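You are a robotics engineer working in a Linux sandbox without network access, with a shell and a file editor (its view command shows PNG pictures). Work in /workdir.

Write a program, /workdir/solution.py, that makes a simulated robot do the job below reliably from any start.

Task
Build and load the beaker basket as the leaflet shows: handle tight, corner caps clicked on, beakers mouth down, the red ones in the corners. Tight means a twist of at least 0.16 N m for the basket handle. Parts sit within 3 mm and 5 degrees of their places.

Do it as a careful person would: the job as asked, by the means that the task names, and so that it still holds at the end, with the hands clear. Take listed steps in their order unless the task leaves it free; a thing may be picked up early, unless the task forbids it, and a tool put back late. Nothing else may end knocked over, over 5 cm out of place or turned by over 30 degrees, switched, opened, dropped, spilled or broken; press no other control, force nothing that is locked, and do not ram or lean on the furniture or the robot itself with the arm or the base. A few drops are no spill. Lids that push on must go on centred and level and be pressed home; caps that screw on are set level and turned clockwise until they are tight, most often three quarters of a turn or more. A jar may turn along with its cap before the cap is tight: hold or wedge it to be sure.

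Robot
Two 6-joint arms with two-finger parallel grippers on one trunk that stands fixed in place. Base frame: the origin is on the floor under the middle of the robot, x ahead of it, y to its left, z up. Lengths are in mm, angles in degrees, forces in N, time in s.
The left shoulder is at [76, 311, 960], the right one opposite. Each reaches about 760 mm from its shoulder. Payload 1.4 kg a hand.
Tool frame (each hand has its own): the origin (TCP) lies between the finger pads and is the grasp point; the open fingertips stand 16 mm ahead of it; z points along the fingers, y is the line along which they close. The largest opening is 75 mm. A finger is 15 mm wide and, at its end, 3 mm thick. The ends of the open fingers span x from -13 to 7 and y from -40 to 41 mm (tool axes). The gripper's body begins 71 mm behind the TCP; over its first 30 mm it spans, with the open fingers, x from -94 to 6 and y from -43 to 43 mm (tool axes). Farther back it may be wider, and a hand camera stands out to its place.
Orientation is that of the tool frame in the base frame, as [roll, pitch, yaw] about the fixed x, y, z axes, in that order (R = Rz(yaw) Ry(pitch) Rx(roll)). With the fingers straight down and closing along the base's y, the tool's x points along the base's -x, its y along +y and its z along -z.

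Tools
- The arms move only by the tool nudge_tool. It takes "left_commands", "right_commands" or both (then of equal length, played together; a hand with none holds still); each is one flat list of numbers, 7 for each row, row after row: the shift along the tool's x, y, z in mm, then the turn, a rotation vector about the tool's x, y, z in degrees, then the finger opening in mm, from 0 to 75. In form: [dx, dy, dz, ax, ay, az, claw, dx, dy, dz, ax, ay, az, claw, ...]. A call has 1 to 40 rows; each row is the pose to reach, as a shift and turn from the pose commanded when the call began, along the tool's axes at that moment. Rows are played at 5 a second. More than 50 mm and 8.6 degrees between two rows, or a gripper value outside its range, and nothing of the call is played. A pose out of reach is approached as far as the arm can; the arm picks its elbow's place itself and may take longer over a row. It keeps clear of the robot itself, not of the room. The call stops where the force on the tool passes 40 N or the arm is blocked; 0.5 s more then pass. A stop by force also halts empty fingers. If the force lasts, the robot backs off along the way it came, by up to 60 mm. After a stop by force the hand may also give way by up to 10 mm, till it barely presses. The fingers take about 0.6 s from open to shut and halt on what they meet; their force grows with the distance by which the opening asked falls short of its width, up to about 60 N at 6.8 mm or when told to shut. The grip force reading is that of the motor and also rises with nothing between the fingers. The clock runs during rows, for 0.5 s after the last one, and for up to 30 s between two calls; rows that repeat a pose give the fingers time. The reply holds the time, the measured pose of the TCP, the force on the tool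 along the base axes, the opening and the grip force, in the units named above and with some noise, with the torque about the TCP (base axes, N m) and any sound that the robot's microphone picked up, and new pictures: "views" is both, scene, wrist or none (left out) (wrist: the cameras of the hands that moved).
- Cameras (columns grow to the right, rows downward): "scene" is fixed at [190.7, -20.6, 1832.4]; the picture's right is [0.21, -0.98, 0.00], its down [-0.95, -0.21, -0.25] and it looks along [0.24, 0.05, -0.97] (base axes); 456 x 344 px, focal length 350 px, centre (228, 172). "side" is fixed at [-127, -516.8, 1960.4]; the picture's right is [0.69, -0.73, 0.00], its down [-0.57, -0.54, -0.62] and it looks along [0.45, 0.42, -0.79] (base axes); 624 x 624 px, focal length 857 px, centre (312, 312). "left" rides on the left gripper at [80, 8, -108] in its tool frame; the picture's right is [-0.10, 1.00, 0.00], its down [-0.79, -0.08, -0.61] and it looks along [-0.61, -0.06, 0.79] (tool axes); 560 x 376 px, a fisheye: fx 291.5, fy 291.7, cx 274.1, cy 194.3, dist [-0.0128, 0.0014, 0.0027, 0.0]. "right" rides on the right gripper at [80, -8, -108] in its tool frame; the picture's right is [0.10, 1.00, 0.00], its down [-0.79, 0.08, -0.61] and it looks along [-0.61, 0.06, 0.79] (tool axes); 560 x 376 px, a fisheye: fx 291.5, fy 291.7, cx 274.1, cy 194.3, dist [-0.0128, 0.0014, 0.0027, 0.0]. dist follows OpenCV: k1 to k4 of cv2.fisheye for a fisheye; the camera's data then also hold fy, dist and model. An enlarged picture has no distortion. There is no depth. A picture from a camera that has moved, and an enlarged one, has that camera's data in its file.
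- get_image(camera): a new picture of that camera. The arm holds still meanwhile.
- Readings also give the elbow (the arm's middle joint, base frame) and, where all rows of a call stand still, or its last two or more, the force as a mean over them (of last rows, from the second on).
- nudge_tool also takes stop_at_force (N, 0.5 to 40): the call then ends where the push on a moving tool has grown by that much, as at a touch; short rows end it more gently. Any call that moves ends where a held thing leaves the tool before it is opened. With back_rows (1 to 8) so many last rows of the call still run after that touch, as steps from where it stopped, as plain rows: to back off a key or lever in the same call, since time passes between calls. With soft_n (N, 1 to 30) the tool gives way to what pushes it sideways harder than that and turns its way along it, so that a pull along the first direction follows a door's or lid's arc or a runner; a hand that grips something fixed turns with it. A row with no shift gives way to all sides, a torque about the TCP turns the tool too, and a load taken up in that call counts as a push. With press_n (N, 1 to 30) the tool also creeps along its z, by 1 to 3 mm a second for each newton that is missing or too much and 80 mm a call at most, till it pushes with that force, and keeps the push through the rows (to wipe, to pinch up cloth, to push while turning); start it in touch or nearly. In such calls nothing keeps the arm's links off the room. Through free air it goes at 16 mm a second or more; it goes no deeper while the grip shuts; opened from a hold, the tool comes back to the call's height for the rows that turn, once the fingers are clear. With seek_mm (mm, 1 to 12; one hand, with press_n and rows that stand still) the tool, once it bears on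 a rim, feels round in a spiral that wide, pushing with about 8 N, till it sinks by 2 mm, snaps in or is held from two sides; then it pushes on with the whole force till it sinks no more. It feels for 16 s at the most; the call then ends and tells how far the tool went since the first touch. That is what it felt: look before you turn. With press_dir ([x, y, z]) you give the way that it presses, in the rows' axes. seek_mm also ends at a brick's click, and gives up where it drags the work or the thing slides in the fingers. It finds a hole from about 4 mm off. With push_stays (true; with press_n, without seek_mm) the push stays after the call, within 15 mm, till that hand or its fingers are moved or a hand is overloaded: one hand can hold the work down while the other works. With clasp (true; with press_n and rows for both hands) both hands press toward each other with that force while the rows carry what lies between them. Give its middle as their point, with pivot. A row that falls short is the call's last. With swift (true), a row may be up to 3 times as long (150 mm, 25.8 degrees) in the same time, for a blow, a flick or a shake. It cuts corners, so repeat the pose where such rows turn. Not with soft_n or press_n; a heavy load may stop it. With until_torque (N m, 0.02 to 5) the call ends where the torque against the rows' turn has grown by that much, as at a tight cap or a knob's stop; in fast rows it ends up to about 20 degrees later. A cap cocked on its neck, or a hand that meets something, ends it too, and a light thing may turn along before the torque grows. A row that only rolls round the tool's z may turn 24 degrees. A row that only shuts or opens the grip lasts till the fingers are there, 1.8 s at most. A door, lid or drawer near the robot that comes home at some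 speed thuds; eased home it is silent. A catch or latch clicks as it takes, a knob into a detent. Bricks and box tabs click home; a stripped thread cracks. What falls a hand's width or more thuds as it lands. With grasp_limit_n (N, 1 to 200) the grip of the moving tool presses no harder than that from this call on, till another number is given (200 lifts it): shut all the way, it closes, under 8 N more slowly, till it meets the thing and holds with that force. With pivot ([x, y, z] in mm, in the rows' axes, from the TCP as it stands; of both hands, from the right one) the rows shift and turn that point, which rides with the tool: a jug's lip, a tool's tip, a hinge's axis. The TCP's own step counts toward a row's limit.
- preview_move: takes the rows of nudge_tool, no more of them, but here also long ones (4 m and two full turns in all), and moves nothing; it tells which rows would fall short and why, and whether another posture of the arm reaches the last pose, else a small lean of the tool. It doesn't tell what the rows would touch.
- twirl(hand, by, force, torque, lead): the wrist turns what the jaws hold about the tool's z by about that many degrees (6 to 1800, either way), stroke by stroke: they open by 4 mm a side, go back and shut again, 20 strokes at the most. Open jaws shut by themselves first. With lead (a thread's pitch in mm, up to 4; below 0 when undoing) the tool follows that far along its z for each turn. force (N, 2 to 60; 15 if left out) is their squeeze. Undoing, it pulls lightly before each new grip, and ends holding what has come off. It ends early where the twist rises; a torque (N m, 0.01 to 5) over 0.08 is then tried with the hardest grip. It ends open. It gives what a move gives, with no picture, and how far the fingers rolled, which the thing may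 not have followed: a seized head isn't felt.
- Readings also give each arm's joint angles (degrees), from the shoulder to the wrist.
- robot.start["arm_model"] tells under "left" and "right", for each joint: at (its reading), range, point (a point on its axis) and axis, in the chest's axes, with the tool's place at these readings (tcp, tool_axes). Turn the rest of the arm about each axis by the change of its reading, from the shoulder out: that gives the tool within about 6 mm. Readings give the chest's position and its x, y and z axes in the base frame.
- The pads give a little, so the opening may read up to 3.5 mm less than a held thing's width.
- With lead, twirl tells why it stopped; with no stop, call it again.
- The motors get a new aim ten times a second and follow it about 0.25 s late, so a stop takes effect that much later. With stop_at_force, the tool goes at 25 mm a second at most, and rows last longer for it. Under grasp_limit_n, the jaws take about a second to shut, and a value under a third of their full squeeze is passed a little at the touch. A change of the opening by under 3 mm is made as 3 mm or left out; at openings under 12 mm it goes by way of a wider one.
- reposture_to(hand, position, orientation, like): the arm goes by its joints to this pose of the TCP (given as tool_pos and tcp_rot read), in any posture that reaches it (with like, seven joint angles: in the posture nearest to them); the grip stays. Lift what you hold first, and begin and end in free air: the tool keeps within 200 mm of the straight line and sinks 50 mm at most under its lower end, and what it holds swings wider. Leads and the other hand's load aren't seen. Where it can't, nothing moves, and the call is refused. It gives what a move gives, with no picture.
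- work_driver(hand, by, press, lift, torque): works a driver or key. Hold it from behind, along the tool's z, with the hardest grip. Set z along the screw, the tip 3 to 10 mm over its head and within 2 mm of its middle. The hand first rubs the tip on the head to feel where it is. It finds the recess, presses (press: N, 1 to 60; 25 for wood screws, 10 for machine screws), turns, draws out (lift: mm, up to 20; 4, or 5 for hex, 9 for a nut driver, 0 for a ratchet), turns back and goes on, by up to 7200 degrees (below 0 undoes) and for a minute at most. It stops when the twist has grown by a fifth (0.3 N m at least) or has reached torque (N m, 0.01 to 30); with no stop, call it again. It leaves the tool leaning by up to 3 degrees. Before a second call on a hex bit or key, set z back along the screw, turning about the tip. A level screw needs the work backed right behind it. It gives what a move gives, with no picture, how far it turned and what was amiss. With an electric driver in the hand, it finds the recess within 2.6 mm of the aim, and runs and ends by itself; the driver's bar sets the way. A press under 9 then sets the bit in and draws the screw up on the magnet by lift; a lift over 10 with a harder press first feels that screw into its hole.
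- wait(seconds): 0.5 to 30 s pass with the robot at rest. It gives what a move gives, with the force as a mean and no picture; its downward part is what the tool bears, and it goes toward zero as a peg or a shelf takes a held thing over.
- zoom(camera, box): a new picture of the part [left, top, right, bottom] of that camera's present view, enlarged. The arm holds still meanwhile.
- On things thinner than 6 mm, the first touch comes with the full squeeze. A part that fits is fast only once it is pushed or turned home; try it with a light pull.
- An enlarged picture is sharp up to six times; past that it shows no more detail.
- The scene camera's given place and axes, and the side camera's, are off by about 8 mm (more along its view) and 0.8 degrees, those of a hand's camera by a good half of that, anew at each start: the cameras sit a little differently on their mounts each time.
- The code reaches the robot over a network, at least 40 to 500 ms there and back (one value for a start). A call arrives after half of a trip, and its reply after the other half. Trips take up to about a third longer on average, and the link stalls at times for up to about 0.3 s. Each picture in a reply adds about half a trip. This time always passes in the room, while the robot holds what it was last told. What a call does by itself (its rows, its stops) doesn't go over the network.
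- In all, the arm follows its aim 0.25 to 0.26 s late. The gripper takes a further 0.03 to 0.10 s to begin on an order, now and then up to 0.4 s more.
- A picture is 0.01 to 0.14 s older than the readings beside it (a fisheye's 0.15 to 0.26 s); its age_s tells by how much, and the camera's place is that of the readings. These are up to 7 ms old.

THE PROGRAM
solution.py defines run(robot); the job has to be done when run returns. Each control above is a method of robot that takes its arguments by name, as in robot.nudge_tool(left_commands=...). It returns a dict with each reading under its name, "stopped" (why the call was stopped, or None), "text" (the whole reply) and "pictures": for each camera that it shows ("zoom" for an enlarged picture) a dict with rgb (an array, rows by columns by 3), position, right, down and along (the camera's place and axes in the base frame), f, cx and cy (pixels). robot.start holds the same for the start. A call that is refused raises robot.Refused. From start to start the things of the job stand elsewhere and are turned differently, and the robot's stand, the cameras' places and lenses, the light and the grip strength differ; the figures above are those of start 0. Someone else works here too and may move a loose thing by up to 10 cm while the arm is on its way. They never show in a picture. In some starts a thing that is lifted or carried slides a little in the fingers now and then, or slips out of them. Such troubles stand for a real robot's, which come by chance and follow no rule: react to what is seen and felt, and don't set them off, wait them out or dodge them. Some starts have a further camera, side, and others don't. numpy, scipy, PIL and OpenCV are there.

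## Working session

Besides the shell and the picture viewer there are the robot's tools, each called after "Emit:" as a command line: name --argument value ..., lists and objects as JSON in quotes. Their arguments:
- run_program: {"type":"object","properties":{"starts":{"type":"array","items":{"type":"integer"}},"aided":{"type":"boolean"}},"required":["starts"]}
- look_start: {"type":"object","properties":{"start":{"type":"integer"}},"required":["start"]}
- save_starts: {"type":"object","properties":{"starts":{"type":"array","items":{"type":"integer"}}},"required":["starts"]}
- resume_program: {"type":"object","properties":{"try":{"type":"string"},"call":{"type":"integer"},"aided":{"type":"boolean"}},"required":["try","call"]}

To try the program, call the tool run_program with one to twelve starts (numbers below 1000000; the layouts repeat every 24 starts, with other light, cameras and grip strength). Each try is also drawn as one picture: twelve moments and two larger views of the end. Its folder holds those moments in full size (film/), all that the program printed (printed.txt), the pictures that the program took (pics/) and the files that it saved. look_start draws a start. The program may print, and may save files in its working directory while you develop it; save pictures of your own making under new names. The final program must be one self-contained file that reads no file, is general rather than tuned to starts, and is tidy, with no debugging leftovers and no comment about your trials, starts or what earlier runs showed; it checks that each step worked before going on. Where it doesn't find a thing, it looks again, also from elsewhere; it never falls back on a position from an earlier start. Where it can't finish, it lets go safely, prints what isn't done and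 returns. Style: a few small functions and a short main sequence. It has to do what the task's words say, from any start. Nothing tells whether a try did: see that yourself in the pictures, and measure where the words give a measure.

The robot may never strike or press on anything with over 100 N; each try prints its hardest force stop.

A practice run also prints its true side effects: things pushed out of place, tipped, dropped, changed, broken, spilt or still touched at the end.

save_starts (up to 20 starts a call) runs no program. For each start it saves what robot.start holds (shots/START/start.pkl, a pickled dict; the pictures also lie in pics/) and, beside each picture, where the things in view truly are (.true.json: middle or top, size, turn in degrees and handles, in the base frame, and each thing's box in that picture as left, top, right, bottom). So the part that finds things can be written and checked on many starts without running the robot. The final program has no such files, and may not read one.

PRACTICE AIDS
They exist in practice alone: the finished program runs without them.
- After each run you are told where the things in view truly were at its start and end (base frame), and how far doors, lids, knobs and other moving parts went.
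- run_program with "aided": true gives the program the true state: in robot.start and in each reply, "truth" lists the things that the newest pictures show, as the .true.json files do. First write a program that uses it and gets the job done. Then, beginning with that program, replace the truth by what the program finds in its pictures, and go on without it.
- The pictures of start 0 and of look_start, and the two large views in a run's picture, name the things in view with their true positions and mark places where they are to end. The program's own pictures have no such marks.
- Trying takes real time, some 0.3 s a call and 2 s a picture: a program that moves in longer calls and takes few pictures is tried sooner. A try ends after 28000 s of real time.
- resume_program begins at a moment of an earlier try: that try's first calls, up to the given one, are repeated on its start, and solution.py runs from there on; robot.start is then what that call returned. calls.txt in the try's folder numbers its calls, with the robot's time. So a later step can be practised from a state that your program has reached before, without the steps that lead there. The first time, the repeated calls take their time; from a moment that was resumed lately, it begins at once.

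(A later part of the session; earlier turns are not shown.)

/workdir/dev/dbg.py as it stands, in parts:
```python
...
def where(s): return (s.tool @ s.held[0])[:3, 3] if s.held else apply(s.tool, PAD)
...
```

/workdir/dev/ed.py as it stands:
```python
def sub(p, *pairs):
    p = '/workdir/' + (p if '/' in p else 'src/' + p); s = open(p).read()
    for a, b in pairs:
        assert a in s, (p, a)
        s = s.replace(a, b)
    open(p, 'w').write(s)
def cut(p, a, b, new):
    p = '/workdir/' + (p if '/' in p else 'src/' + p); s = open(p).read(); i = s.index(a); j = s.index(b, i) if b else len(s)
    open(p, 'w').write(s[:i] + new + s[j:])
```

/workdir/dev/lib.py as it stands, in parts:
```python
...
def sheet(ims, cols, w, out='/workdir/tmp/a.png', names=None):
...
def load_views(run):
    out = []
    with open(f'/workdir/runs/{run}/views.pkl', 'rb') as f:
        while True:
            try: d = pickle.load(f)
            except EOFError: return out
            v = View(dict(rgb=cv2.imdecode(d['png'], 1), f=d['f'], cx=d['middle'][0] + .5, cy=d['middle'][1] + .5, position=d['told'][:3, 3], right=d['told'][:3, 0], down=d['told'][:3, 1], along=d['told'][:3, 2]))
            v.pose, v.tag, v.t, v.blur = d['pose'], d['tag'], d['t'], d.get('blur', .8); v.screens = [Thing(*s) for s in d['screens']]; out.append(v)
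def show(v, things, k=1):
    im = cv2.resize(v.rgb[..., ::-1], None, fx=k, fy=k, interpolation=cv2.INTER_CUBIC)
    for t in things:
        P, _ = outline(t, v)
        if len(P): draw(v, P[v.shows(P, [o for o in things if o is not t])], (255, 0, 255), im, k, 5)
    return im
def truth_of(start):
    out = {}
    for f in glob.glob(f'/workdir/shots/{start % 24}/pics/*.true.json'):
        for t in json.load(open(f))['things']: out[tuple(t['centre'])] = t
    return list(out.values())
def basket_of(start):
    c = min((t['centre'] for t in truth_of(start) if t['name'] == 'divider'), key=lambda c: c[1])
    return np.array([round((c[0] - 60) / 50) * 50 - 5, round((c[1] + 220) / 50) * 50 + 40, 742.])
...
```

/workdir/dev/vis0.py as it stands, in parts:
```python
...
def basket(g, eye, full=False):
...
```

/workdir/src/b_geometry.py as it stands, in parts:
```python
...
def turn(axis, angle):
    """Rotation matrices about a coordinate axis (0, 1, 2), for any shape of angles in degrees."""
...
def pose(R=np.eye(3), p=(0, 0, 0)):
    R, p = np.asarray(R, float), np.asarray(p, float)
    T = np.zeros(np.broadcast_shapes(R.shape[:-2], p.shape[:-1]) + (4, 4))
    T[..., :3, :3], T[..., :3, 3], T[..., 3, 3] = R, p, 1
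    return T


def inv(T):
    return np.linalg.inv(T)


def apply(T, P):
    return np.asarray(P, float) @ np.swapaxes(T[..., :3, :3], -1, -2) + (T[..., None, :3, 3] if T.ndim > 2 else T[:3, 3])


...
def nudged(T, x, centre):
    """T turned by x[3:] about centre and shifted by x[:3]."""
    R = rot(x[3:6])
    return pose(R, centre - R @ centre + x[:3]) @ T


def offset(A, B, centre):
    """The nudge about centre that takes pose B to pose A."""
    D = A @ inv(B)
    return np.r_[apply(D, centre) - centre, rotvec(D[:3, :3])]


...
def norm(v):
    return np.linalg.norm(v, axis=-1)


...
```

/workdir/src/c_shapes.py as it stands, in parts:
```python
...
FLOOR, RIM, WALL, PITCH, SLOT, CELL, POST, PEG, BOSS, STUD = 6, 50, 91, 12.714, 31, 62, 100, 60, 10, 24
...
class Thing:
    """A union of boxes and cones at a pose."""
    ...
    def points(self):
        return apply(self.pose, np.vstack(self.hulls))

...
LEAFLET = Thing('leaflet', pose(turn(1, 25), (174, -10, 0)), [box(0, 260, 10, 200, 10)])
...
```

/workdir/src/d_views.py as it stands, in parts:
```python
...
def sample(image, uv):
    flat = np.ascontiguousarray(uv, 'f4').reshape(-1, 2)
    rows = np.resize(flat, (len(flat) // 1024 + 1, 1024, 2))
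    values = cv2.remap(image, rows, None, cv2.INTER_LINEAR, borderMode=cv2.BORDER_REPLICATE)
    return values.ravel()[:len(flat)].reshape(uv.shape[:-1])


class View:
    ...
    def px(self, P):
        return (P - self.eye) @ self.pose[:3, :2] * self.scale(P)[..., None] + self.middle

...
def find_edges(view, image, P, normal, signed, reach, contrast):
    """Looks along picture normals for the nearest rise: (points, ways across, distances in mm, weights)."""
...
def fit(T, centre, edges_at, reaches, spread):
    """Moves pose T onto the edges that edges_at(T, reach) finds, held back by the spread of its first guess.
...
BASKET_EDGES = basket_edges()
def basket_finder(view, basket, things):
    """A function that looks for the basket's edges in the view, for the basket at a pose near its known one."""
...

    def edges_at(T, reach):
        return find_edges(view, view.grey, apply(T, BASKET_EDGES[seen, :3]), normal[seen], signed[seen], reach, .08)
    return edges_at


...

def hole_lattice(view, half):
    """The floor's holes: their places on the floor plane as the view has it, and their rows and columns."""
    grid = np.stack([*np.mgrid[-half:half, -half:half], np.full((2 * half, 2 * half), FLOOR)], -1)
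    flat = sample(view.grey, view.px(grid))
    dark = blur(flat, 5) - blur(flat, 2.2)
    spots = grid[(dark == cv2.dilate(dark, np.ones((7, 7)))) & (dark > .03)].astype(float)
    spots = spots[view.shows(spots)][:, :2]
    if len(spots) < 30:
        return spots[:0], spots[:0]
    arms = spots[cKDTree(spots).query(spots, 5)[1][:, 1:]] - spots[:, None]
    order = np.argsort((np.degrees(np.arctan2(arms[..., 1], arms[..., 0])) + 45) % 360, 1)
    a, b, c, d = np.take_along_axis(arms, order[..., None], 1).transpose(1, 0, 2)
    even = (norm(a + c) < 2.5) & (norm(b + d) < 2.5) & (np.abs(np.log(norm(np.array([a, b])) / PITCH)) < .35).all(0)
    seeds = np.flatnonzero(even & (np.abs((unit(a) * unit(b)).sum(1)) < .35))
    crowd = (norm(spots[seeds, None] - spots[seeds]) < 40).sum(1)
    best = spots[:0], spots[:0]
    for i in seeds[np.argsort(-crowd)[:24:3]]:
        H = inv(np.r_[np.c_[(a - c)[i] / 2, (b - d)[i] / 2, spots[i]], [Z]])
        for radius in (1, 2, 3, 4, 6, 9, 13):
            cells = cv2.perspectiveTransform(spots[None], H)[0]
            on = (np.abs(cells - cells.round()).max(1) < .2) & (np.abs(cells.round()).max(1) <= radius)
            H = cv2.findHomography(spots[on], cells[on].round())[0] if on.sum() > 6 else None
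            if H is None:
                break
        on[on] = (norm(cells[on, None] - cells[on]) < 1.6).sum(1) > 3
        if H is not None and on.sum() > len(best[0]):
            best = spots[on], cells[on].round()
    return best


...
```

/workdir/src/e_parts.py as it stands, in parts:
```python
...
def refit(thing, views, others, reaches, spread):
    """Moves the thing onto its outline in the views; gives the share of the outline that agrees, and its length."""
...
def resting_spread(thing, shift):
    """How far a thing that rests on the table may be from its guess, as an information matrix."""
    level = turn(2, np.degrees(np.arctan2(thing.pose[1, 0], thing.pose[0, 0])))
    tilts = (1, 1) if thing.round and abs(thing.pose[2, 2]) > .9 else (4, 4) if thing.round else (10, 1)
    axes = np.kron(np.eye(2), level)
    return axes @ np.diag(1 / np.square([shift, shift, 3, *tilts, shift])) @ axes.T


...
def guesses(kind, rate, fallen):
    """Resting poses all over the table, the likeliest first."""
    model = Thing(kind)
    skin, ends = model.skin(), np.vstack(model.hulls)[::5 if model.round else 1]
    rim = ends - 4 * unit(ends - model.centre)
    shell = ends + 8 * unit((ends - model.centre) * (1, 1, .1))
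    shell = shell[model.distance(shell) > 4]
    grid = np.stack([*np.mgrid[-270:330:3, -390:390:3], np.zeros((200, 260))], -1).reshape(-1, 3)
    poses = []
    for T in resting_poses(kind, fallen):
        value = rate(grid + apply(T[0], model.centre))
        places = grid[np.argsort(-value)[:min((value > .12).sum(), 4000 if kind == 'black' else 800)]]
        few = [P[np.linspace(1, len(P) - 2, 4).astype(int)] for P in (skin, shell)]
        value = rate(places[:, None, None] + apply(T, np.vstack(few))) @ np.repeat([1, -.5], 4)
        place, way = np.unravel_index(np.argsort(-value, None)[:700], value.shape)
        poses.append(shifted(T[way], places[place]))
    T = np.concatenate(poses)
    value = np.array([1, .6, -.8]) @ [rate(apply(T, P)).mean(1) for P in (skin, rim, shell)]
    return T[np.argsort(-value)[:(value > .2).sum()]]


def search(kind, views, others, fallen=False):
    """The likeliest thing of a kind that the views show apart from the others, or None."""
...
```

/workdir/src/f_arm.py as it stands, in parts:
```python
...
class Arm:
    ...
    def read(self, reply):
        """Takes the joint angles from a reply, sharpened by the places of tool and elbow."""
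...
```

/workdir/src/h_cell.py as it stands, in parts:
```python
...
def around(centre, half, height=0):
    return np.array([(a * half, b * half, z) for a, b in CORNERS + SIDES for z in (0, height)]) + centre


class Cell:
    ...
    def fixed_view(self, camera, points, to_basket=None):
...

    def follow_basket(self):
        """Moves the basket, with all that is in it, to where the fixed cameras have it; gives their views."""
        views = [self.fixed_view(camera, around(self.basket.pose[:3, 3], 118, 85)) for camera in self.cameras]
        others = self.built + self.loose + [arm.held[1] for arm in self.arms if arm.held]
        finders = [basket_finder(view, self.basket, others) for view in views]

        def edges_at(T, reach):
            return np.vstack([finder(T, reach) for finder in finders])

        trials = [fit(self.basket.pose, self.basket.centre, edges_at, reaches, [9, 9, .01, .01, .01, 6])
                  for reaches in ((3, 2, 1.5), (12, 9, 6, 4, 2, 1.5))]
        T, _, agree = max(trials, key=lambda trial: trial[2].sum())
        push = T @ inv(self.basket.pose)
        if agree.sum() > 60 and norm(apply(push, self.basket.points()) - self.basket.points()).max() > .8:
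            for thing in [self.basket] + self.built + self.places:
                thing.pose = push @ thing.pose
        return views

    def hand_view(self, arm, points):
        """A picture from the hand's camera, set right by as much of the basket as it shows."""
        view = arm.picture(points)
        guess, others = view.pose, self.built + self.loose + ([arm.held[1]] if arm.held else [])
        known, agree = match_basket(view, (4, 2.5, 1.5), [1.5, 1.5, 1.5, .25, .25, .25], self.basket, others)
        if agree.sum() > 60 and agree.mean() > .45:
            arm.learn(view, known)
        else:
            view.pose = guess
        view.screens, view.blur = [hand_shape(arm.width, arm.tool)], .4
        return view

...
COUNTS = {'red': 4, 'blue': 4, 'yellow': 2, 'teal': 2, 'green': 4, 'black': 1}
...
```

View /workdir/tmp/a.png

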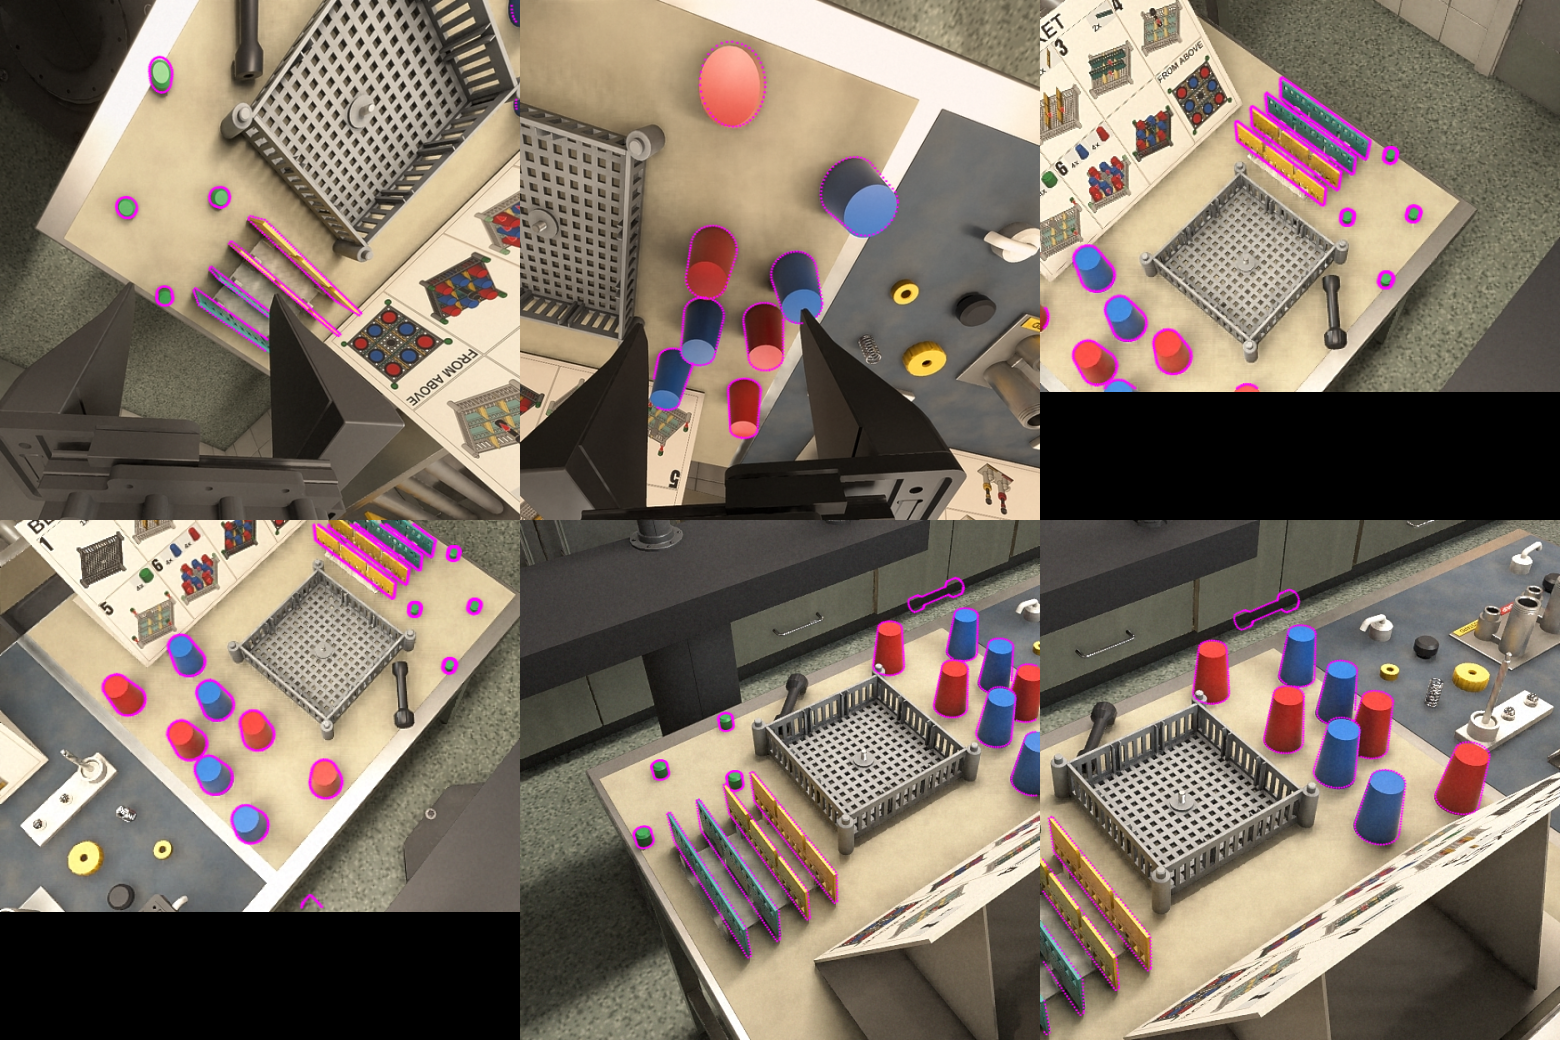

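```bash
cd /workdir; cat > tmp/e.py <<'E'
exec(open('/workdir/dev/ed.py').read())
sub('e_parts.py', ("    grid = np.stack([*np.mgrid[-270:330:3, -390:390:3], np.zeros((200, 260))], -1).reshape(-1, 3)\n",
 "    grid = np.mgrid[-205:250:3, -325:440 if fallen else 340:3, 0:1].reshape(3, -1).T\n"))
sub('d_views.py', ("""    def edges_at(T, reach):
        return find_edges(view, view.grey, apply(T, BASKET_EDGES[seen, :3]), normal[seen], signed[seen], reach, .08)
""", """    def edges_at(T, reach):
        use = seen & ((reach < PITCH / 3) | (np.abs(BASKET_EDGES[:, :2]).max(1) > WALL - 1))
        return find_edges(view, view.grey, apply(T, BASKET_EDGES[use, :3]), normal[use], signed[use], reach, .08)
"""))
E
python3 tmp/e.py
cat > tmp/b2.py <<'E'
exec(open('/workdir/dev/lib.py').read())
for run in sys.argv[1:]:
    V=load_views(run); L=pickle.load(open(f'runs/{run}/log.pkl','rb')); rng=np.random.default_rng(0)
    R=[e for e in L if e['what']=='refit' and np.abs(e['T'][:2,3]).max()<100]
    for e in R[::max(1,len(R)//5)]:
        others=[Thing(*o) for o in e['others']]; basket=others[0]; others=others[2:]+[Thing(e['kind'],e['T'])]; views=[V[i] for i in e['ids'][1:]]
        def go(B,starts,views):
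            basket.pose=B; finders=[basket_finder(v,basket,others) for v in views]
            f=lambda T,r: np.vstack([g(T,r) for g in finders])
            tr=[fit(nudged(B,np.array([x,y,0,0,0,a]),B[:3,3]),B[:3,3],f,reaches,[9,9,.01,.01,.01,6]) for x,y,a,reaches in starts]
            return max(tr,key=lambda t:t[2].sum())
        B0=basket.pose; C=(12,8,5,3,2,1.5)
        ref,_,ag=go(B0,[(0,0,0,(3,2,1.5))]+[(0,0,a,C) for a in (-8,-4,0,4,8)],views)
        out='%s n %d share %.2f off %s |'%(run,len(ag),ag.mean(),offset(ref,B0,np.zeros(3))[[0,1,5]])
        for vs in (views,views[:1]):
          for d,a in ((3,2),(6,5),(10,8),(15,12)):
            res=[];sh=[];t0=time.time()
            for k in range(6):
                u=rng.uniform(0,6.3); B=nudged(ref,np.array([d*np.cos(u),d*np.sin(u),0,0,0,a*rng.choice([-1,1])]),ref[:3,3])
                T,_,ag=go(B,[(0,0,0,(3,2,1.5)),(0,0,0,C)],vs); o=offset(T,ref,np.zeros(3)); ok=norm(o[:2])<1 and abs(o[5])<.5; res.append(ok)
                if not ok: sh.append(ag.mean())
            out+=' %d(%.2f)'%(sum(res),max(sh+[0]))
          out+=' |'
        print(out,'%.2fs'%((time.time()-t0)/6))
E
python3 tmp/b2.py 018_start3 017_start0 017_start1
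```

```text
018_start3 n 1231 share 0.79 off [ 0.27 -0.32 -0.11] | 6(0.00) 0(0.31) 0(0.29) 0(0.26) | 6(0.00) 3(0.41) 0(0.35) 0(0.31) | 0.03s
018_start3 n 1216 share 0.77 off [-3.06 -0.51 -2.47] | 6(0.00) 0(0.36) 0(0.29) 0(0.27) | 6(0.00) 2(0.45) 0(0.35) 0(0.33) | 0.03s
018_start3 n 1219 share 0.78 off [-0.1   0.15 -0.04] | 6(0.00) 0(0.30) 0(0.30) 0(0.25) | 6(0.00) 3(0.36) 0(0.38) 0(0.33) | 0.02s
018_start3 n 1214 share 0.78 off [-0.18  0.64 -0.04] | 6(0.00) 0(0.36) 0(0.28) 0(0.24) | 6(0.00) 3(0.52) 0(0.39) 0(0.32) | 0.03s
018_start3 n 1173 share 0.78 off [ 0. -0.  0.] | 6(0.00) 0(0.36) 0(0.29) 0(0.25) | 6(0.00) 5(0.51) 0(0.39) 0(0.34) | 0.03s
017_start0 n 1129 share 0.84 off [-0.02  0.05  0.01] | 6(0.00) 0(0.34) 0(0.29) 0(0.25) | 6(0.00) 0(0.41) 0(0.36) 0(0.28) | 0.02s
017_start0 n 949 share 0.82 off [-0.34  0.41 -0.03] | 5(0.52) 0(0.37) 0(0.33) 0(0.29) | 6(0.00) 2(0.49) 0(0.36) 0(0.33) | 0.03s
017_start0 n 945 share 0.79 off [-0.08  0.07 -0.05] | 5(0.49) 0(0.40) 0(0.32) 0(0.29) | 6(0.00) 0(0.42) 0(0.34) 0(0.29) | 0.02s
017_start0 n 1157 share 0.84 off [-0.04 -0.25 -0.12] | 6(0.00) 0(0.35) 0(0.30) 0(0.31) | 5(0.51) 2(0.58) 0(0.36) 0(0.31) | 0.04s
017_start0 n 766 share 0.76 off [ 0.04 -0.35 -0.06] | 5(0.41) 0(0.40) 0(0.34) 0(0.29) | 5(0.54) 0(0.42) 0(0.39) 0(0.31) | 0.02s
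017_start0 n 1383 share 0.83 off [ 0.01 -0.01 -0.01] | 6(0.00) 0(0.36) 0(0.34) 0(0.29) | 5(0.50) 0(0.39) 0(0.38) 0(0.33) | 0.03s
017_start1 n 1473 share 0.85 off [ 0.01 -0.01  0.01] | 6(0.00) 0(0.34) 0(0.31) 0(0.25) | 6(0.00) 1(0.55) 0(0.33) 0(0.30) | 0.02s
017_start1 n 1296 share 0.82 off [-0.01 -0.    0.01] | 5(0.52) 0(0.33) 0(0.31) 0(0.25) | 6(0.00) 4(0.40) 0(0.38) 0(0.33) | 0.02s
017_start1 n 1639 share 0.83 off [ 0.03 -0.02 -0.01] | 5(0.52) 0(0.31) 0(0.29) 0(0.27) | 6(0.00) 0(0.45) 0(0.35) 0(0.30) | 0.03s
017_start1 n 1347 share 0.84 off [-0.14  0.05 -0.04] | 6(0.00) 0(0.34) 0(0.32) 0(0.30) | 6(0.00) 4(0.54) 0(0.35) 0(0.32) | 0.03s
017_start1 n 1271 share 0.82 off [-0.07 -0.02 -0.  ] | 6(0.00) 0(0.32) 0(0.33) 0(0.27) | 6(0.00) 1(0.55) 0(0.39) 0(0.31) | 0.03s
```

```bash
cd /workdir; cat > tmp/t4.py <<'E'
exec(open('/workdir/dev/lib.py').read())
# survey test: t4.py noside|all runs...
ims=[]
for run in sys.argv[2:]:
    s=int(run.split('start')[1]); L=pickle.load(open(f'runs/{run}/log.pkl','rb')); ids=[e for e in L if e['what']=='seek'][0]['ids']; A=load_views(run); V=[A[i] for i in ids]
    if sys.argv[1]=='noside': V=[v for v in V if v.size[0]!=624]
    B=basket_of(s); tr=np.array([t['centre'] for t in truth_of(s)])-B; found=[Thing('basket'),LEAFLET]; out=''; T0=time.time()
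    for kind,n in COUNTS.items():
        F=[]
        for i in range(n):
            t=search(kind,V,found+F)
            if t: F.append(t)
        out+=f' | {kind}'+('' if len(F)==n else f' MISSING {n-len(F)}')
        for t in F:
            sh=refit(t,V,found+[o for o in F if o is not t],(3,),resting_spread(t,10)); e=t.centre-tr[norm(tr-t.centre).argmin()]; out+=' %s/%d'%('%.0f'%norm(e) if norm(e)<4 else '?' if kind=='green' and norm(e)>25 else e.round(0),100*sh[0])
        found+=F
    print(run,'%.0fs'%(time.time()-T0),out); ims+=[show(v,found[2:]) for v in V[-4:]]
sheet(ims,4,400)
E
python3 tmp/t4.py all 017_start0 017_start1 017_start3; python3 tmp/t4.py noside 017_start0 017_start1 017_start3
```

```text
017_start0 14s  | red 2/85 1/88 2/80 2/88 | blue 3/71 2/73 2/69 1/56 | yellow [-1. -1.  5.]/84 [-3. -1.  5.]/80 | teal [ 0. -1.  4.]/75 4/74 | green 1/81 ?/87 0/81 1/78 | black 0/88
017_start1 13s  | red 2/81 3/81 3/78 2/72 | blue 2/70 3/68 3/72 4/60 | yellow 3/68 2/67 | teal 3/67 2/65 | green 2/80 ?/76 1/75 1/75 | black 1/91
017_start3 12s  | red 1/83 2/78 1/78 2/82 | blue 2/71 2/71 2/68 2/64 | yellow 2/84 2/80 | teal 2/84 2/75 | green 1/78 ?/75 1/74 1/69 | black 1/86
017_start0 7s  | red 1/88 3/84 2/76 3/88 | blue 2/69 3/68 3/68 1/51 | yellow 3/87 [-0. -1.  4.]/79 | teal 3/83 3/75 | green ?/87 1/86 2/85 1/83 | black 1/91
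017_start1 9s  | red 2/82 3/80 2/77 2/84 | blue 4/68 2/66 4/61 2/61 | yellow [ 2. -2. -5.]/83 [ 1. -2. -4.]/81 | teal [ 3. -4. -6.]/81 [ 3. -3. -3.]/80 | green ?/85 3/84 3/81 3/80 | black 1/91
017_start3 10s  | red 1/81 2/80 1/83 2/82 | blue 2/70 3/75 2/70 1/50 | yellow 1/83 2/76 | teal 2/83 2/70 | green [ 1. -2. -4.]/83 ?/75 2/73 2/73 | black 2/89
```

```bash
cd /workdir; cat > tmp/e.py <<'E'
exec(open('/workdir/dev/ed.py').read())
sub('d_views.py', ("""        use = seen & ((reach < PITCH / 3) | (np.abs(BASKET_EDGES[:, :2]).max(1) > WALL - 1))
        return find_edges(view, view.grey, apply(T, BASKET_EDGES[use, :3]), normal[use], signed[use], reach, .08)
""", """        return find_edges(view, view.grey, apply(T, BASKET_EDGES[seen, :3]), normal[seen], signed[seen], reach, .08)
"""), ("def hole_lattice(view, half):", '''def locate_basket(views, T, things):
    """The basket's pose on the table from a guess within a few millimetres, and how well its edges agree."""
    finders = [basket_finder(view, Thing('basket', T), things) for view in views]
    T, _, agree = fit(T, T[:3, 3], lambda *at: np.vstack([finder(*at) for finder in finders]), (3, 2, 1.5), [9, 9, .01, .01, .01, 6])
    return T, agree.sum() / (len(agree) + 20)


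def basket_guesses(views, T, reach):
    """The likeliest poses of a basket that has been pushed from pose T by up to reach."""
    edges = np.vstack([BASKET_EDGES[(np.abs(BASKET_EDGES[:, :2]).max(1) < WALL - 1)][::11],
                       BASKET_EDGES[(np.abs(BASKET_EDGES[:, :2]).max(1) > WALL - 1)][::5]])
    grid = np.mgrid[-reach:reach + 1:3, -reach:reach + 1:3, 0:1].reshape(3, -1).T
    poses, scores = T @ pose(turn(2, np.arange(-24, 25, 2))[:, None], grid), []
    for some in poses:
        sides = [apply(some, edges[:, :3] + way * edges[:, 6:9]) for way in (1.7, -1.7)]
        rise = np.array([sample(view.grey, view.px(sides[0])) - sample(view.grey, view.px(sides[1])) for view in views])
        scores.append(np.where(edges[:, 9] > 0, rise, np.abs(rise)).clip(-.25, .25).sum((0, 2)))
    return poses.reshape(-1, 4, 4)[np.argsort(-np.ravel(scores))[:25]]


def hole_lattice(view, half):'''))
cut('h_cell.py', "    def follow_basket(self):", "    def hand_view(", '''    def follow_basket(self):
        """Moves the basket, with all that is in it, to where the fixed cameras have it; gives their views."""
        was = self.basket.pose
        views = [self.fixed_view(camera, around(was[:3, 3], 118, 85)) for camera in self.cameras]
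        outside = self.loose + [arm.held[1] for arm in self.arms if arm.held]

        def trial(T, views):
            return locate_basket(views, T, outside + [Thing(thing.kind, T @ inv(was) @ thing.pose) for thing in self.built])

        T, share = trial(was, views)
        for doubt, reach in ((.65, 18), (.4, 108)):
            if share < doubt:
                wide = [self.fixed_view(camera, around(was[:3, 3], 220, 85)) for camera in self.cameras] if reach > 50 else views
                found = max((trial(guess, wide) for guess in basket_guesses(wide, was, reach)), key=lambda found: found[1])
                if found[1] > max(share + .1, .5):
                    T, share = found
        push = T @ inv(was)
        if share > .4 and norm(apply(push, self.basket.points()) - self.basket.points()).max() > .8:
            for thing in [self.basket] + self.built + self.places:
                thing.pose = push @ thing.pose
        return views

''')
E
python3 tmp/e.py
cat > tmp/b2.py <<'E'
exec(open('/workdir/dev/lib.py').read())
for run in sys.argv[1:]:
    V=load_views(run); L=pickle.load(open(f'runs/{run}/log.pkl','rb')); rng=np.random.default_rng(0)
    R=[e for e in L if e['what']=='refit' and np.abs(e['T'][:2,3]).max()<100]
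    for e in R[::max(1,len(R)//3)][-3:]:
        others=[Thing(*o) for o in e['others']]; basket=others[0]; others=others[2:]+[Thing(e['kind'],e['T'])]; views=[V[i] for i in e['ids'][1:]]
        def go(B,views,reach): return max((locate_basket(views,g,others) for g in basket_guesses(views,B,reach)),key=lambda f:f[1])
        ref,sh=go(basket.pose,views,18)
        out='%s share %.2f off %s |'%(run,sh,offset(ref,basket.pose,np.zeros(3))[[0,1,5]])
        for vs in (views,views[:1]):
          for d,a,reach,n in ((6,5,18,3),(15,15,18,3),(80,15,108,1)):
            res=[];sh=[];t0=time.time()
            for k in range(n):
                u=rng.uniform(0,6.3); B=nudged(ref,np.array([d*np.cos(u),d*np.sin(u),0,0,0,a*rng.choice([-1,1])]),ref[:3,3])
                T,s=go(B,vs,reach); o=offset(T,ref,np.zeros(3)); ok=norm(o[:2])<1 and abs(o[5])<.5; res.append(ok)
                if not ok: sh.append(s)
            out+=' %d/%d(%.2f) %.1fs'%(sum(res),n,max(sh+[0]),(time.time()-t0)/n)
          out+=' |'
        print(out,flush=True)
E
python3 tmp/b2.py 018_start3 017_start0 017_start1
```

```text
018_start3 share 0.77 off [ 0. -0.  0.] | 3/3(0.00) 1.2s 3/3(0.00) 1.2s 1/1(0.00) 6.3s | 3/3(0.00) 0.6s 3/3(0.00) 0.6s 1/1(0.00) 3.2s |
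018_start3 share 0.77 off [-0.18  0.64 -0.04] | 3/3(0.00) 1.2s 3/3(0.00) 1.0s 1/1(0.00) 5.2s | 3/3(0.00) 0.6s 3/3(0.00) 0.6s 1/1(0.00) 3.3s |
018_start3 share 0.77 off [-0.01  0.01 -0.  ] | 3/3(0.00) 1.1s 3/3(0.00) 1.2s 1/1(0.00) 5.1s | 3/3(0.00) 0.5s 3/3(0.00) 0.6s 1/1(0.00) 3.3s |
017_start0 share 0.80 off [-0.04  0.06 -0.04] | 3/3(0.00) 1.0s 3/3(0.00) 1.0s 1/1(0.00) 9.1s | 3/3(0.00) 0.5s 3/3(0.00) 0.6s 1/1(0.00) 3.9s |
017_start0 share 0.76 off [-0.04 -0.25 -0.11] | 3/3(0.00) 0.9s 3/3(0.00) 1.0s 1/1(0.00) 8.2s | 3/3(0.00) 0.5s 3/3(0.00) 0.5s 1/1(0.00) 3.4s |
017_start0 share 0.79 off [0.02 0.04 0.01] | 3/3(0.00) 1.0s 3/3(0.00) 1.0s 1/1(0.00) 6.7s | 3/3(0.00) 0.6s 3/3(0.00) 0.6s 1/1(0.00) 3.6s |
017_start1 share 0.82 off [ 0.03 -0.02 -0.01] | 3/3(0.00) 1.2s 3/3(0.00) 1.2s 1/1(0.00) 6.5s | 3/3(0.00) 0.7s 3/3(0.00) 0.7s 1/1(0.00) 4.0s |
017_start1 share 0.81 off [-0. -0. -0.] | 3/3(0.00) 1.2s 3/3(0.00) 1.2s 1/1(0.00) 5.2s | 3/3(0.00) 0.7s 3/3(0.00) 0.7s 1/1(0.00) 4.0s |
017_start1 share 0.76 off [-0.04 -0.06  0.  ] | 3/3(0.00) 1.2s 3/3(0.00) 1.3s 1/1(0.00) 6.5s | 3/3(0.00) 0.6s 3/3(0.00) 0.5s 1/1(0.00) 2.8s |
```

```bash
cd /workdir; grep -h "grip (0" runs/017_start*/out.txt | head -30; sed -n 149,215p runs/017_start3/out.txt | cut -c1-200; grep -h "TRUE" -B2 runs/017_start*/out.txt | grep -v learn | cut -c1-150 | head -50
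```

```text
 183.4   grip (0, 40) 3.1 36.6
 231.3   grip (0, 40) 3.1 39.0
 280.9   grip (0, 40) 3.1 39.5
 327.3   grip (0, 40) 3.1 39.5
 384.7   grip (0, 45) 31.0 40.6
 432.4   grip (0, 45) 30.4 41.1
 158.2   grip (0, 40) 3.2 34.7
 210.5   grip (0, 40) 3.2 35.0
 267.1   grip (0, 40) 3.2 35.5
 320.3   grip (0, 40) 3.2 35.3
 152.8   grip (0, 40) 3.2 33.6
 200.6   grip (0, 40) 3.2 33.5
 245.3   grip (0, 40) 3.2 33.7
 297.1   grip (0, 40) 3.2 34.6
 362.1   grip (0, 45) 30.0 43.8
 418.0   grip (0, 45) 30.6 44.2
 443.4   grip (0, 50) 18.4 54.7
 333.7 PLAN black [-0.54  0.24 10.  ]  left from [-173.89 -105.04   13.8 ] tilt -55 cost 6.3 at [ 0.  0. 95.] rooms [ 8.92 25.  ] open 51.0 q [ 56.  44.  95.  17.  61. -47.] [  62.   54.   80.   33.  
 350.3   refit black [78, 79, 80] 0.84 187 at [-173.76 -104.71   14.48] moved [ 0.13  0.32  0.69  0.48 -0.01 -0.02]
 354.8   line [-159.95  -63.03   38.58] err [-1.07  1.97 -2.3   0.45  0.02 -0.09] 
 356.5   align 2 calls [ -0.46  -1.24 -21.37] -> [-0.16  0.09  1.8  -0.03  0.08 -0.36]
 358.5   line [-160.49  -62.13   13.47] err [-1.62  2.87 -3.4   0.33  0.21 -0.09] 
 360.3   align 1 calls [ 1.61 -2.85  3.42] -> [ 0.59 -1.2   2.2  -0.   -0.2  -0.45]
 362.1   grip (0, 45) 30.0 43.8
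 364.6   line [-195.41 -150.41   67.49] err [-2.92  3.3  -5.96  0.55  0.35 -0.05] 
 372.2 learn left 9 [ 0.76  0.63  0.74  0.04 -0.06 -0.  ]
 372.2   refit black [81, 82, 83] 0.62 249 at [ -2.61   1.72 122.99] moved [ 0.55  0.68 -1.13 -0.33 -0.43  0.01]
 372.2   refit black [81, 82, 83] 0.57 249 at [ -2.91   1.78 125.56] moved [ 0.24  0.75  1.45 -0.24 -0.34  0.  ]
 377.3   align 2 calls [ 2.75 -1.15 -2.5 ] -> [ 0.42  0.34  2.97  0.47 -0.31 -0.11]
 377.3 learn left 10 [-0.34 -0.16  0.31  0.08 -0.06 -0.05]
 377.3   refit black [84, 85, 86] 0.66 246 at [ -0.98   0.22 117.04] moved [ 0.12  0.15 -0.74 -0.02 -0.07  0.01]
 377.3   refit black [84, 85, 86] 0.60 252 at [ -1.22   0.01 121.83] moved [-0.1  -0.06  4.05  0.09  0.3   0.  ]
 381.2   line [-3.28  1.44 26.02] err [-2.79  1.21 -3.95  0.2   0.62 -0.08] 
 386.6   align 4 calls [  0.64   0.42 -34.54] -> [ 0.85  0.01  2.81  0.13 -0.34  0.09]
 386.6 learn left 11 [-0.37  0.15 -0.41  0.1  -0.06 -0.05]
 386.6   refit black [87, 88, 89] 0.66 240 at [-1.25  0.67 79.5 ] moved [-0.13  0.01  0.42  0.08 -0.08  0.01]
 386.6   refit black [87, 88, 89] 0.65 252 at [-1.32  0.42 83.62] moved [-0.18 -0.25  4.54  0.04  0.28  0.01]
 390.1   line [-0.85  0.41 13.05] err [-0.32  0.17  1.05 -0.14 -0.12  0.13] 
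 390.1 learn left 12 [-0.43 -0.2   0.61  0.11 -0.1   0.  ]
 390.1   refit black [90, 91, 92] 0.61 231 at [-0.79  0.46 67.04] moved [ 0.42  0.1   0.53  0.09 -0.5   0.01]
 390.1   refit black [90, 91, 92] 0.63 241 at [-0.81  0.41 70.26] moved [ 0.39  0.05  3.75  0.05 -0.22  0.  ]
 393.4   grip (41,) 41.2 0.1
 395.6   line [  1.05  -0.33 152.62] err [ 0.41 -0.42 -3.8   0.06 -0.01 -0.01] 
 395.6 learn left 13 [-0.96 -0.34 -0.04  0.11 -0.07  0.01]
 395.6   refit black [93, 94, 95] 0.72 253 at [-0.77  0.28 66.13] moved [ 0.02 -0.17 -0.91  0.17  0.23  0.11]
 395.6   TRUE basket handle [ 0.  0. 66.] yaw -176.0 tilt 0
 395.6 CHECKPOINT 238 tighten
 395.6 STROKE right 10 [ 85 -40]
 412.2 learn right 30 [-1.18 -0.43 -1.17 -0.08  0.02  0.08]
 412.2   refit black [96, 97, 98] 0.60 187 at [-0.76  0.28 65.35] moved [ 0.01 -0.01 -0.78 -0.71  0.29  0.  ]
 416.0   line [ -1.06  -0.1  103.9 ] err [-0.18 -0.53  0.17 -0.07 -0.05 -0.25] 
 416.0   align 1 calls [ -0.27   0.72 -38.18] -> [ 0.18  0.52 -0.17  0.07  0.05  0.25]
 418.0   grip (0, 45) 30.6 44.2
 419.7 STOP right stopped in row 5 (right hand): the torque grew by the amount asked; the commanded pose is now the measured one [-0.5, -0.5, 2.3] [0.2, -0.19, -0.03]
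 419.7 TEXT stopped in row 5 (right hand): the torque grew by the amount asked; the commanded pose is now the measured one
 419.7 KEY stopped in row 5 (right hand) the torque grew by the amount asked; the commanded pose is now the measured one
 420.7 stroke yaw 82.8 pad [ -0.68  -0.75 103.64] F [-1.4  0.2  0.7] [ 0.08 -0.17 -0.03] 30.6 
 420.7 [([445.0, -60.0, 808.0], -178.0, 0), ([445.0, -91.0, 774.0], 0.0, 0)]
 422.9   grip (55,) 54.6 0.0
 424.9   line [ -0.69  -0.27 144.04] err [ 0.08  0.37  0.4   0.09 -0.12  0.06] 
 424.9 CHECKPOINT 251 5
 424.9 PLAN green [ 99.61 -99.61  50.  ]  right from [-147.91   89.13    8.13] tilt 25 cost 3.4 at [ 0.   0.  12.5] rooms [12.99  7.5 ] open 40.0 q [ 55.  34. 114.   8.  97.  13.] [ 19.  50.  73.  40.
 431.9   refit green [99, 100, 101] 0.82 134 at [-147.38   89.17    9.92] moved [ 0.53  0.04  1.79 -0.   -0.03 -0.05]
 436.4   line [-148.57   86.8    34.85] err [-1.19 -2.38 -2.05 -0.27  0.24  0.06] 
 438.2   align 2 calls [ -1.97  -2.71 -22.23] -> [ 0.01  0.22  1.49 -0.32 -0.07 -0.11]
 440.2   line [-148.67   86.16   11.7 ] err [-1.29 -3.01 -1.2  -0.21  0.31 -0.04] 
 442.0   align 1 calls [1.28 3.01 1.22] -> [ 0.63  0.17  0.3  -0.43 -0.12 -0.14]
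 443.4   grip (0, 50) 18.4 54.7
 446.0   line [-147.02   89.6    63.4 ] err [ 0.28  0.53  0.98 -0.03 -0.15  0.18] 
 451.8 learn right 31 [0.   0.18 0.11 0.   0.   0.02]
 451.8   refit green [102, 103, 104] 0.79 108 at [ 103.93 -102.73   90.8 ] moved [ 2.73 -0.2  -0.55  0.09  0.25  0.01]
 451.8   refit green [102, 103, 104] 0.80 97 at [ 104.27 -103.23   90.46] moved [ 3.04 -0.68 -1.02  0.91  2.44  0.02]
 455.3   line [  98.84 -101.03   63.71] err [-0.78 -1.41 -1.3   0.12  0.17 -0.3 ] 
 457.1   align 2 calls [ -4.32   3.1  -16.3 ] -> [ 0.35  0.55  1.42 -0.31 -0.13 -0.04]
 457.1 learn right 32 [-0.56  1.44  0.04  0.02  0.02  0.08]
 457.1   refit green [105, 106, 107] 0.75 108 at [ 98.66 -98.82  72.72] moved [-0.2   0.12 -0.16  0.16  0.53  0.  ]
 457.1   refit green [105, 106, 107] 0.78 107 at [ 98.6  -98.81  72.75] moved [-0.26  0.13 -0.12  1.09  3.15  0.02]
 465.9   align 4 calls [ 1.06 -0.88  1.78] -> [-0.64 -0.19  1.07 -0.16 -0.18  0.02]
 465.9 learn right 33 [-0.59  1.18  0.15  0.04  0.    0.09]
 465.9   refit green [108, 109, 110] 0.82 106 at [100.42 -99.59  73.2 ] moved [ 0.11 -0.15 -0.12  0.16  0.49  0.  ]
 465.9   refit green [108, 109, 110] 0.81 106 at [100.43 -99.59  73.24] moved [ 0.11 -0.15 -0.09  0.85  2.42  0.01]
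 469.6   line [100.21 -99.82  55.21] err [ 0.59 -0.21  1.21  0.2  -0.07 -0.02] 
 475.5   push [-0. -0. -2.] [100.21 -99.82  55.21] -> [100.26 -99.76  50.84] F [-0.6 -0.5  2.9] 
 475.5 learn right 34 [-0.32  1.33  0.36  0.03 -0.01  0.14]
 213.6   refit yellow [29, 30, 31] 0.82 170 at [-2.27 31.48 33.  ] moved [-0.52 -0.35  0.3   0.46  0.06 -0.25]
 213.6   TRUE divider [ 0. 32. 32.] yaw 0.0 tilt 0
--
 270.6   refit yellow [53, 54, 55] 0.74 164 at [ -2.8  -30.46  33.49] moved [-0.13 -0.14  0.37 -0.42 -0.05  0.08]
 270.6   TRUE divider [ -2. -31.  32.] yaw 0.0 tilt 0
--
 311.8   refit teal [71, 72, 73] 0.86 182 at [30.15 -2.81 33.17] moved [ 0.45 -1.94  0.16  0.3   0.12  0.49]
 311.8   TRUE divider [30. -1. 32.] yaw 90.0 tilt 0
--
 360.0   refit teal [92, 93, 94] 0.70 126 at [-32.98  -0.98  35.02] moved [-0.42  0.3   1.33  0.16  2.24  0.18]
 360.0   TRUE divider [-32.  -1.  32.] yaw 90.0 tilt 0
--
 416.5   refit black [110, 111, 112] 0.56 264 at [-2.82 -0.85 67.25] moved [-0.08 -0.15 -0.14 -0.43  0.12 -0.  ]
 416.5   TRUE basket handle [-3. -1. 66.] yaw 80.0 tilt 0
--
 197.1   refit yellow [24, 25, 26] 0.75 248 at [-0.35 30.15 33.65] moved [ 0.79 -0.68  0.49 -0.03 -0.02 -0.13]
 197.1   TRUE divider [-2. 30. 32.] yaw 0.0 tilt 0
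--
 249.0   refit yellow [45, 46, 47] 0.82 289 at [ -1.72 -30.98  33.14] moved [-1.48 -0.27 -0.31 -0.41  0.13  0.19]
 249.0   TRUE divider [ -1. -31.  32.] yaw 0.0 tilt 0
--
 303.9   refit teal [63, 64, 65] 0.87 217 at [30.5  -3.14 32.89] moved [ 0.12 -0.46  0.06 -0.03 -0.7   0.11]
 303.9   TRUE divider [30. -1. 32.] yaw 90.0 tilt 1
--
 358.6   refit teal [81, 82, 83] 0.87 233 at [-31.14  -3.67  32.88] moved [ 0.06 -1.05  0.01  0.01 -0.45 -0.07]
 358.6   TRUE divider [-31.  -1.  32.] yaw 90.0 tilt 0
--
 186.2   refit yellow [21, 22, 23] 0.84 243 at [-0.08 30.7  33.97] moved [ 0.16 -0.13 -0.47 -0.37 -0.08  0.02]
 186.2   TRUE divider [-1. 31. 32.] yaw 0.0 tilt 0
--
 227.4   refit yellow [39, 40, 41] 0.84 249 at [  1.33 -30.58  33.9 ] moved [ 0.07  0.03 -1.06 -0.56  0.18  0.08]
 227.4   TRUE divider [  1. -30.  32.] yaw 0.0 tilt 0
--
 279.7   refit teal [57, 58, 59] 0.87 249 at [30.81 -0.29 32.91] moved [-0.08 -0.06 -0.31  0.05  0.4  -0.02]
 279.7   TRUE divider [31.  0. 32.] yaw 90.0 tilt 0
--
 333.7   refit teal [75, 76, 77] 0.84 240 at [-30.86  -0.55  33.25] moved [ 0.06  0.09  0.12 -0.04 -0.32  0.  ]
 333.7   TRUE divider [-31.   0.  32.] yaw 90.0 tilt 0
--
 395.6   refit black [93, 94, 95] 0.72 253 at [-0.77  0.28 66.13] moved [ 0.02 -0.17 -0.91  0.17  0.23  0.11]
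 395.6   TRUE basket handle [ 0.  0. 66.] yaw -176.0 tilt 0
```

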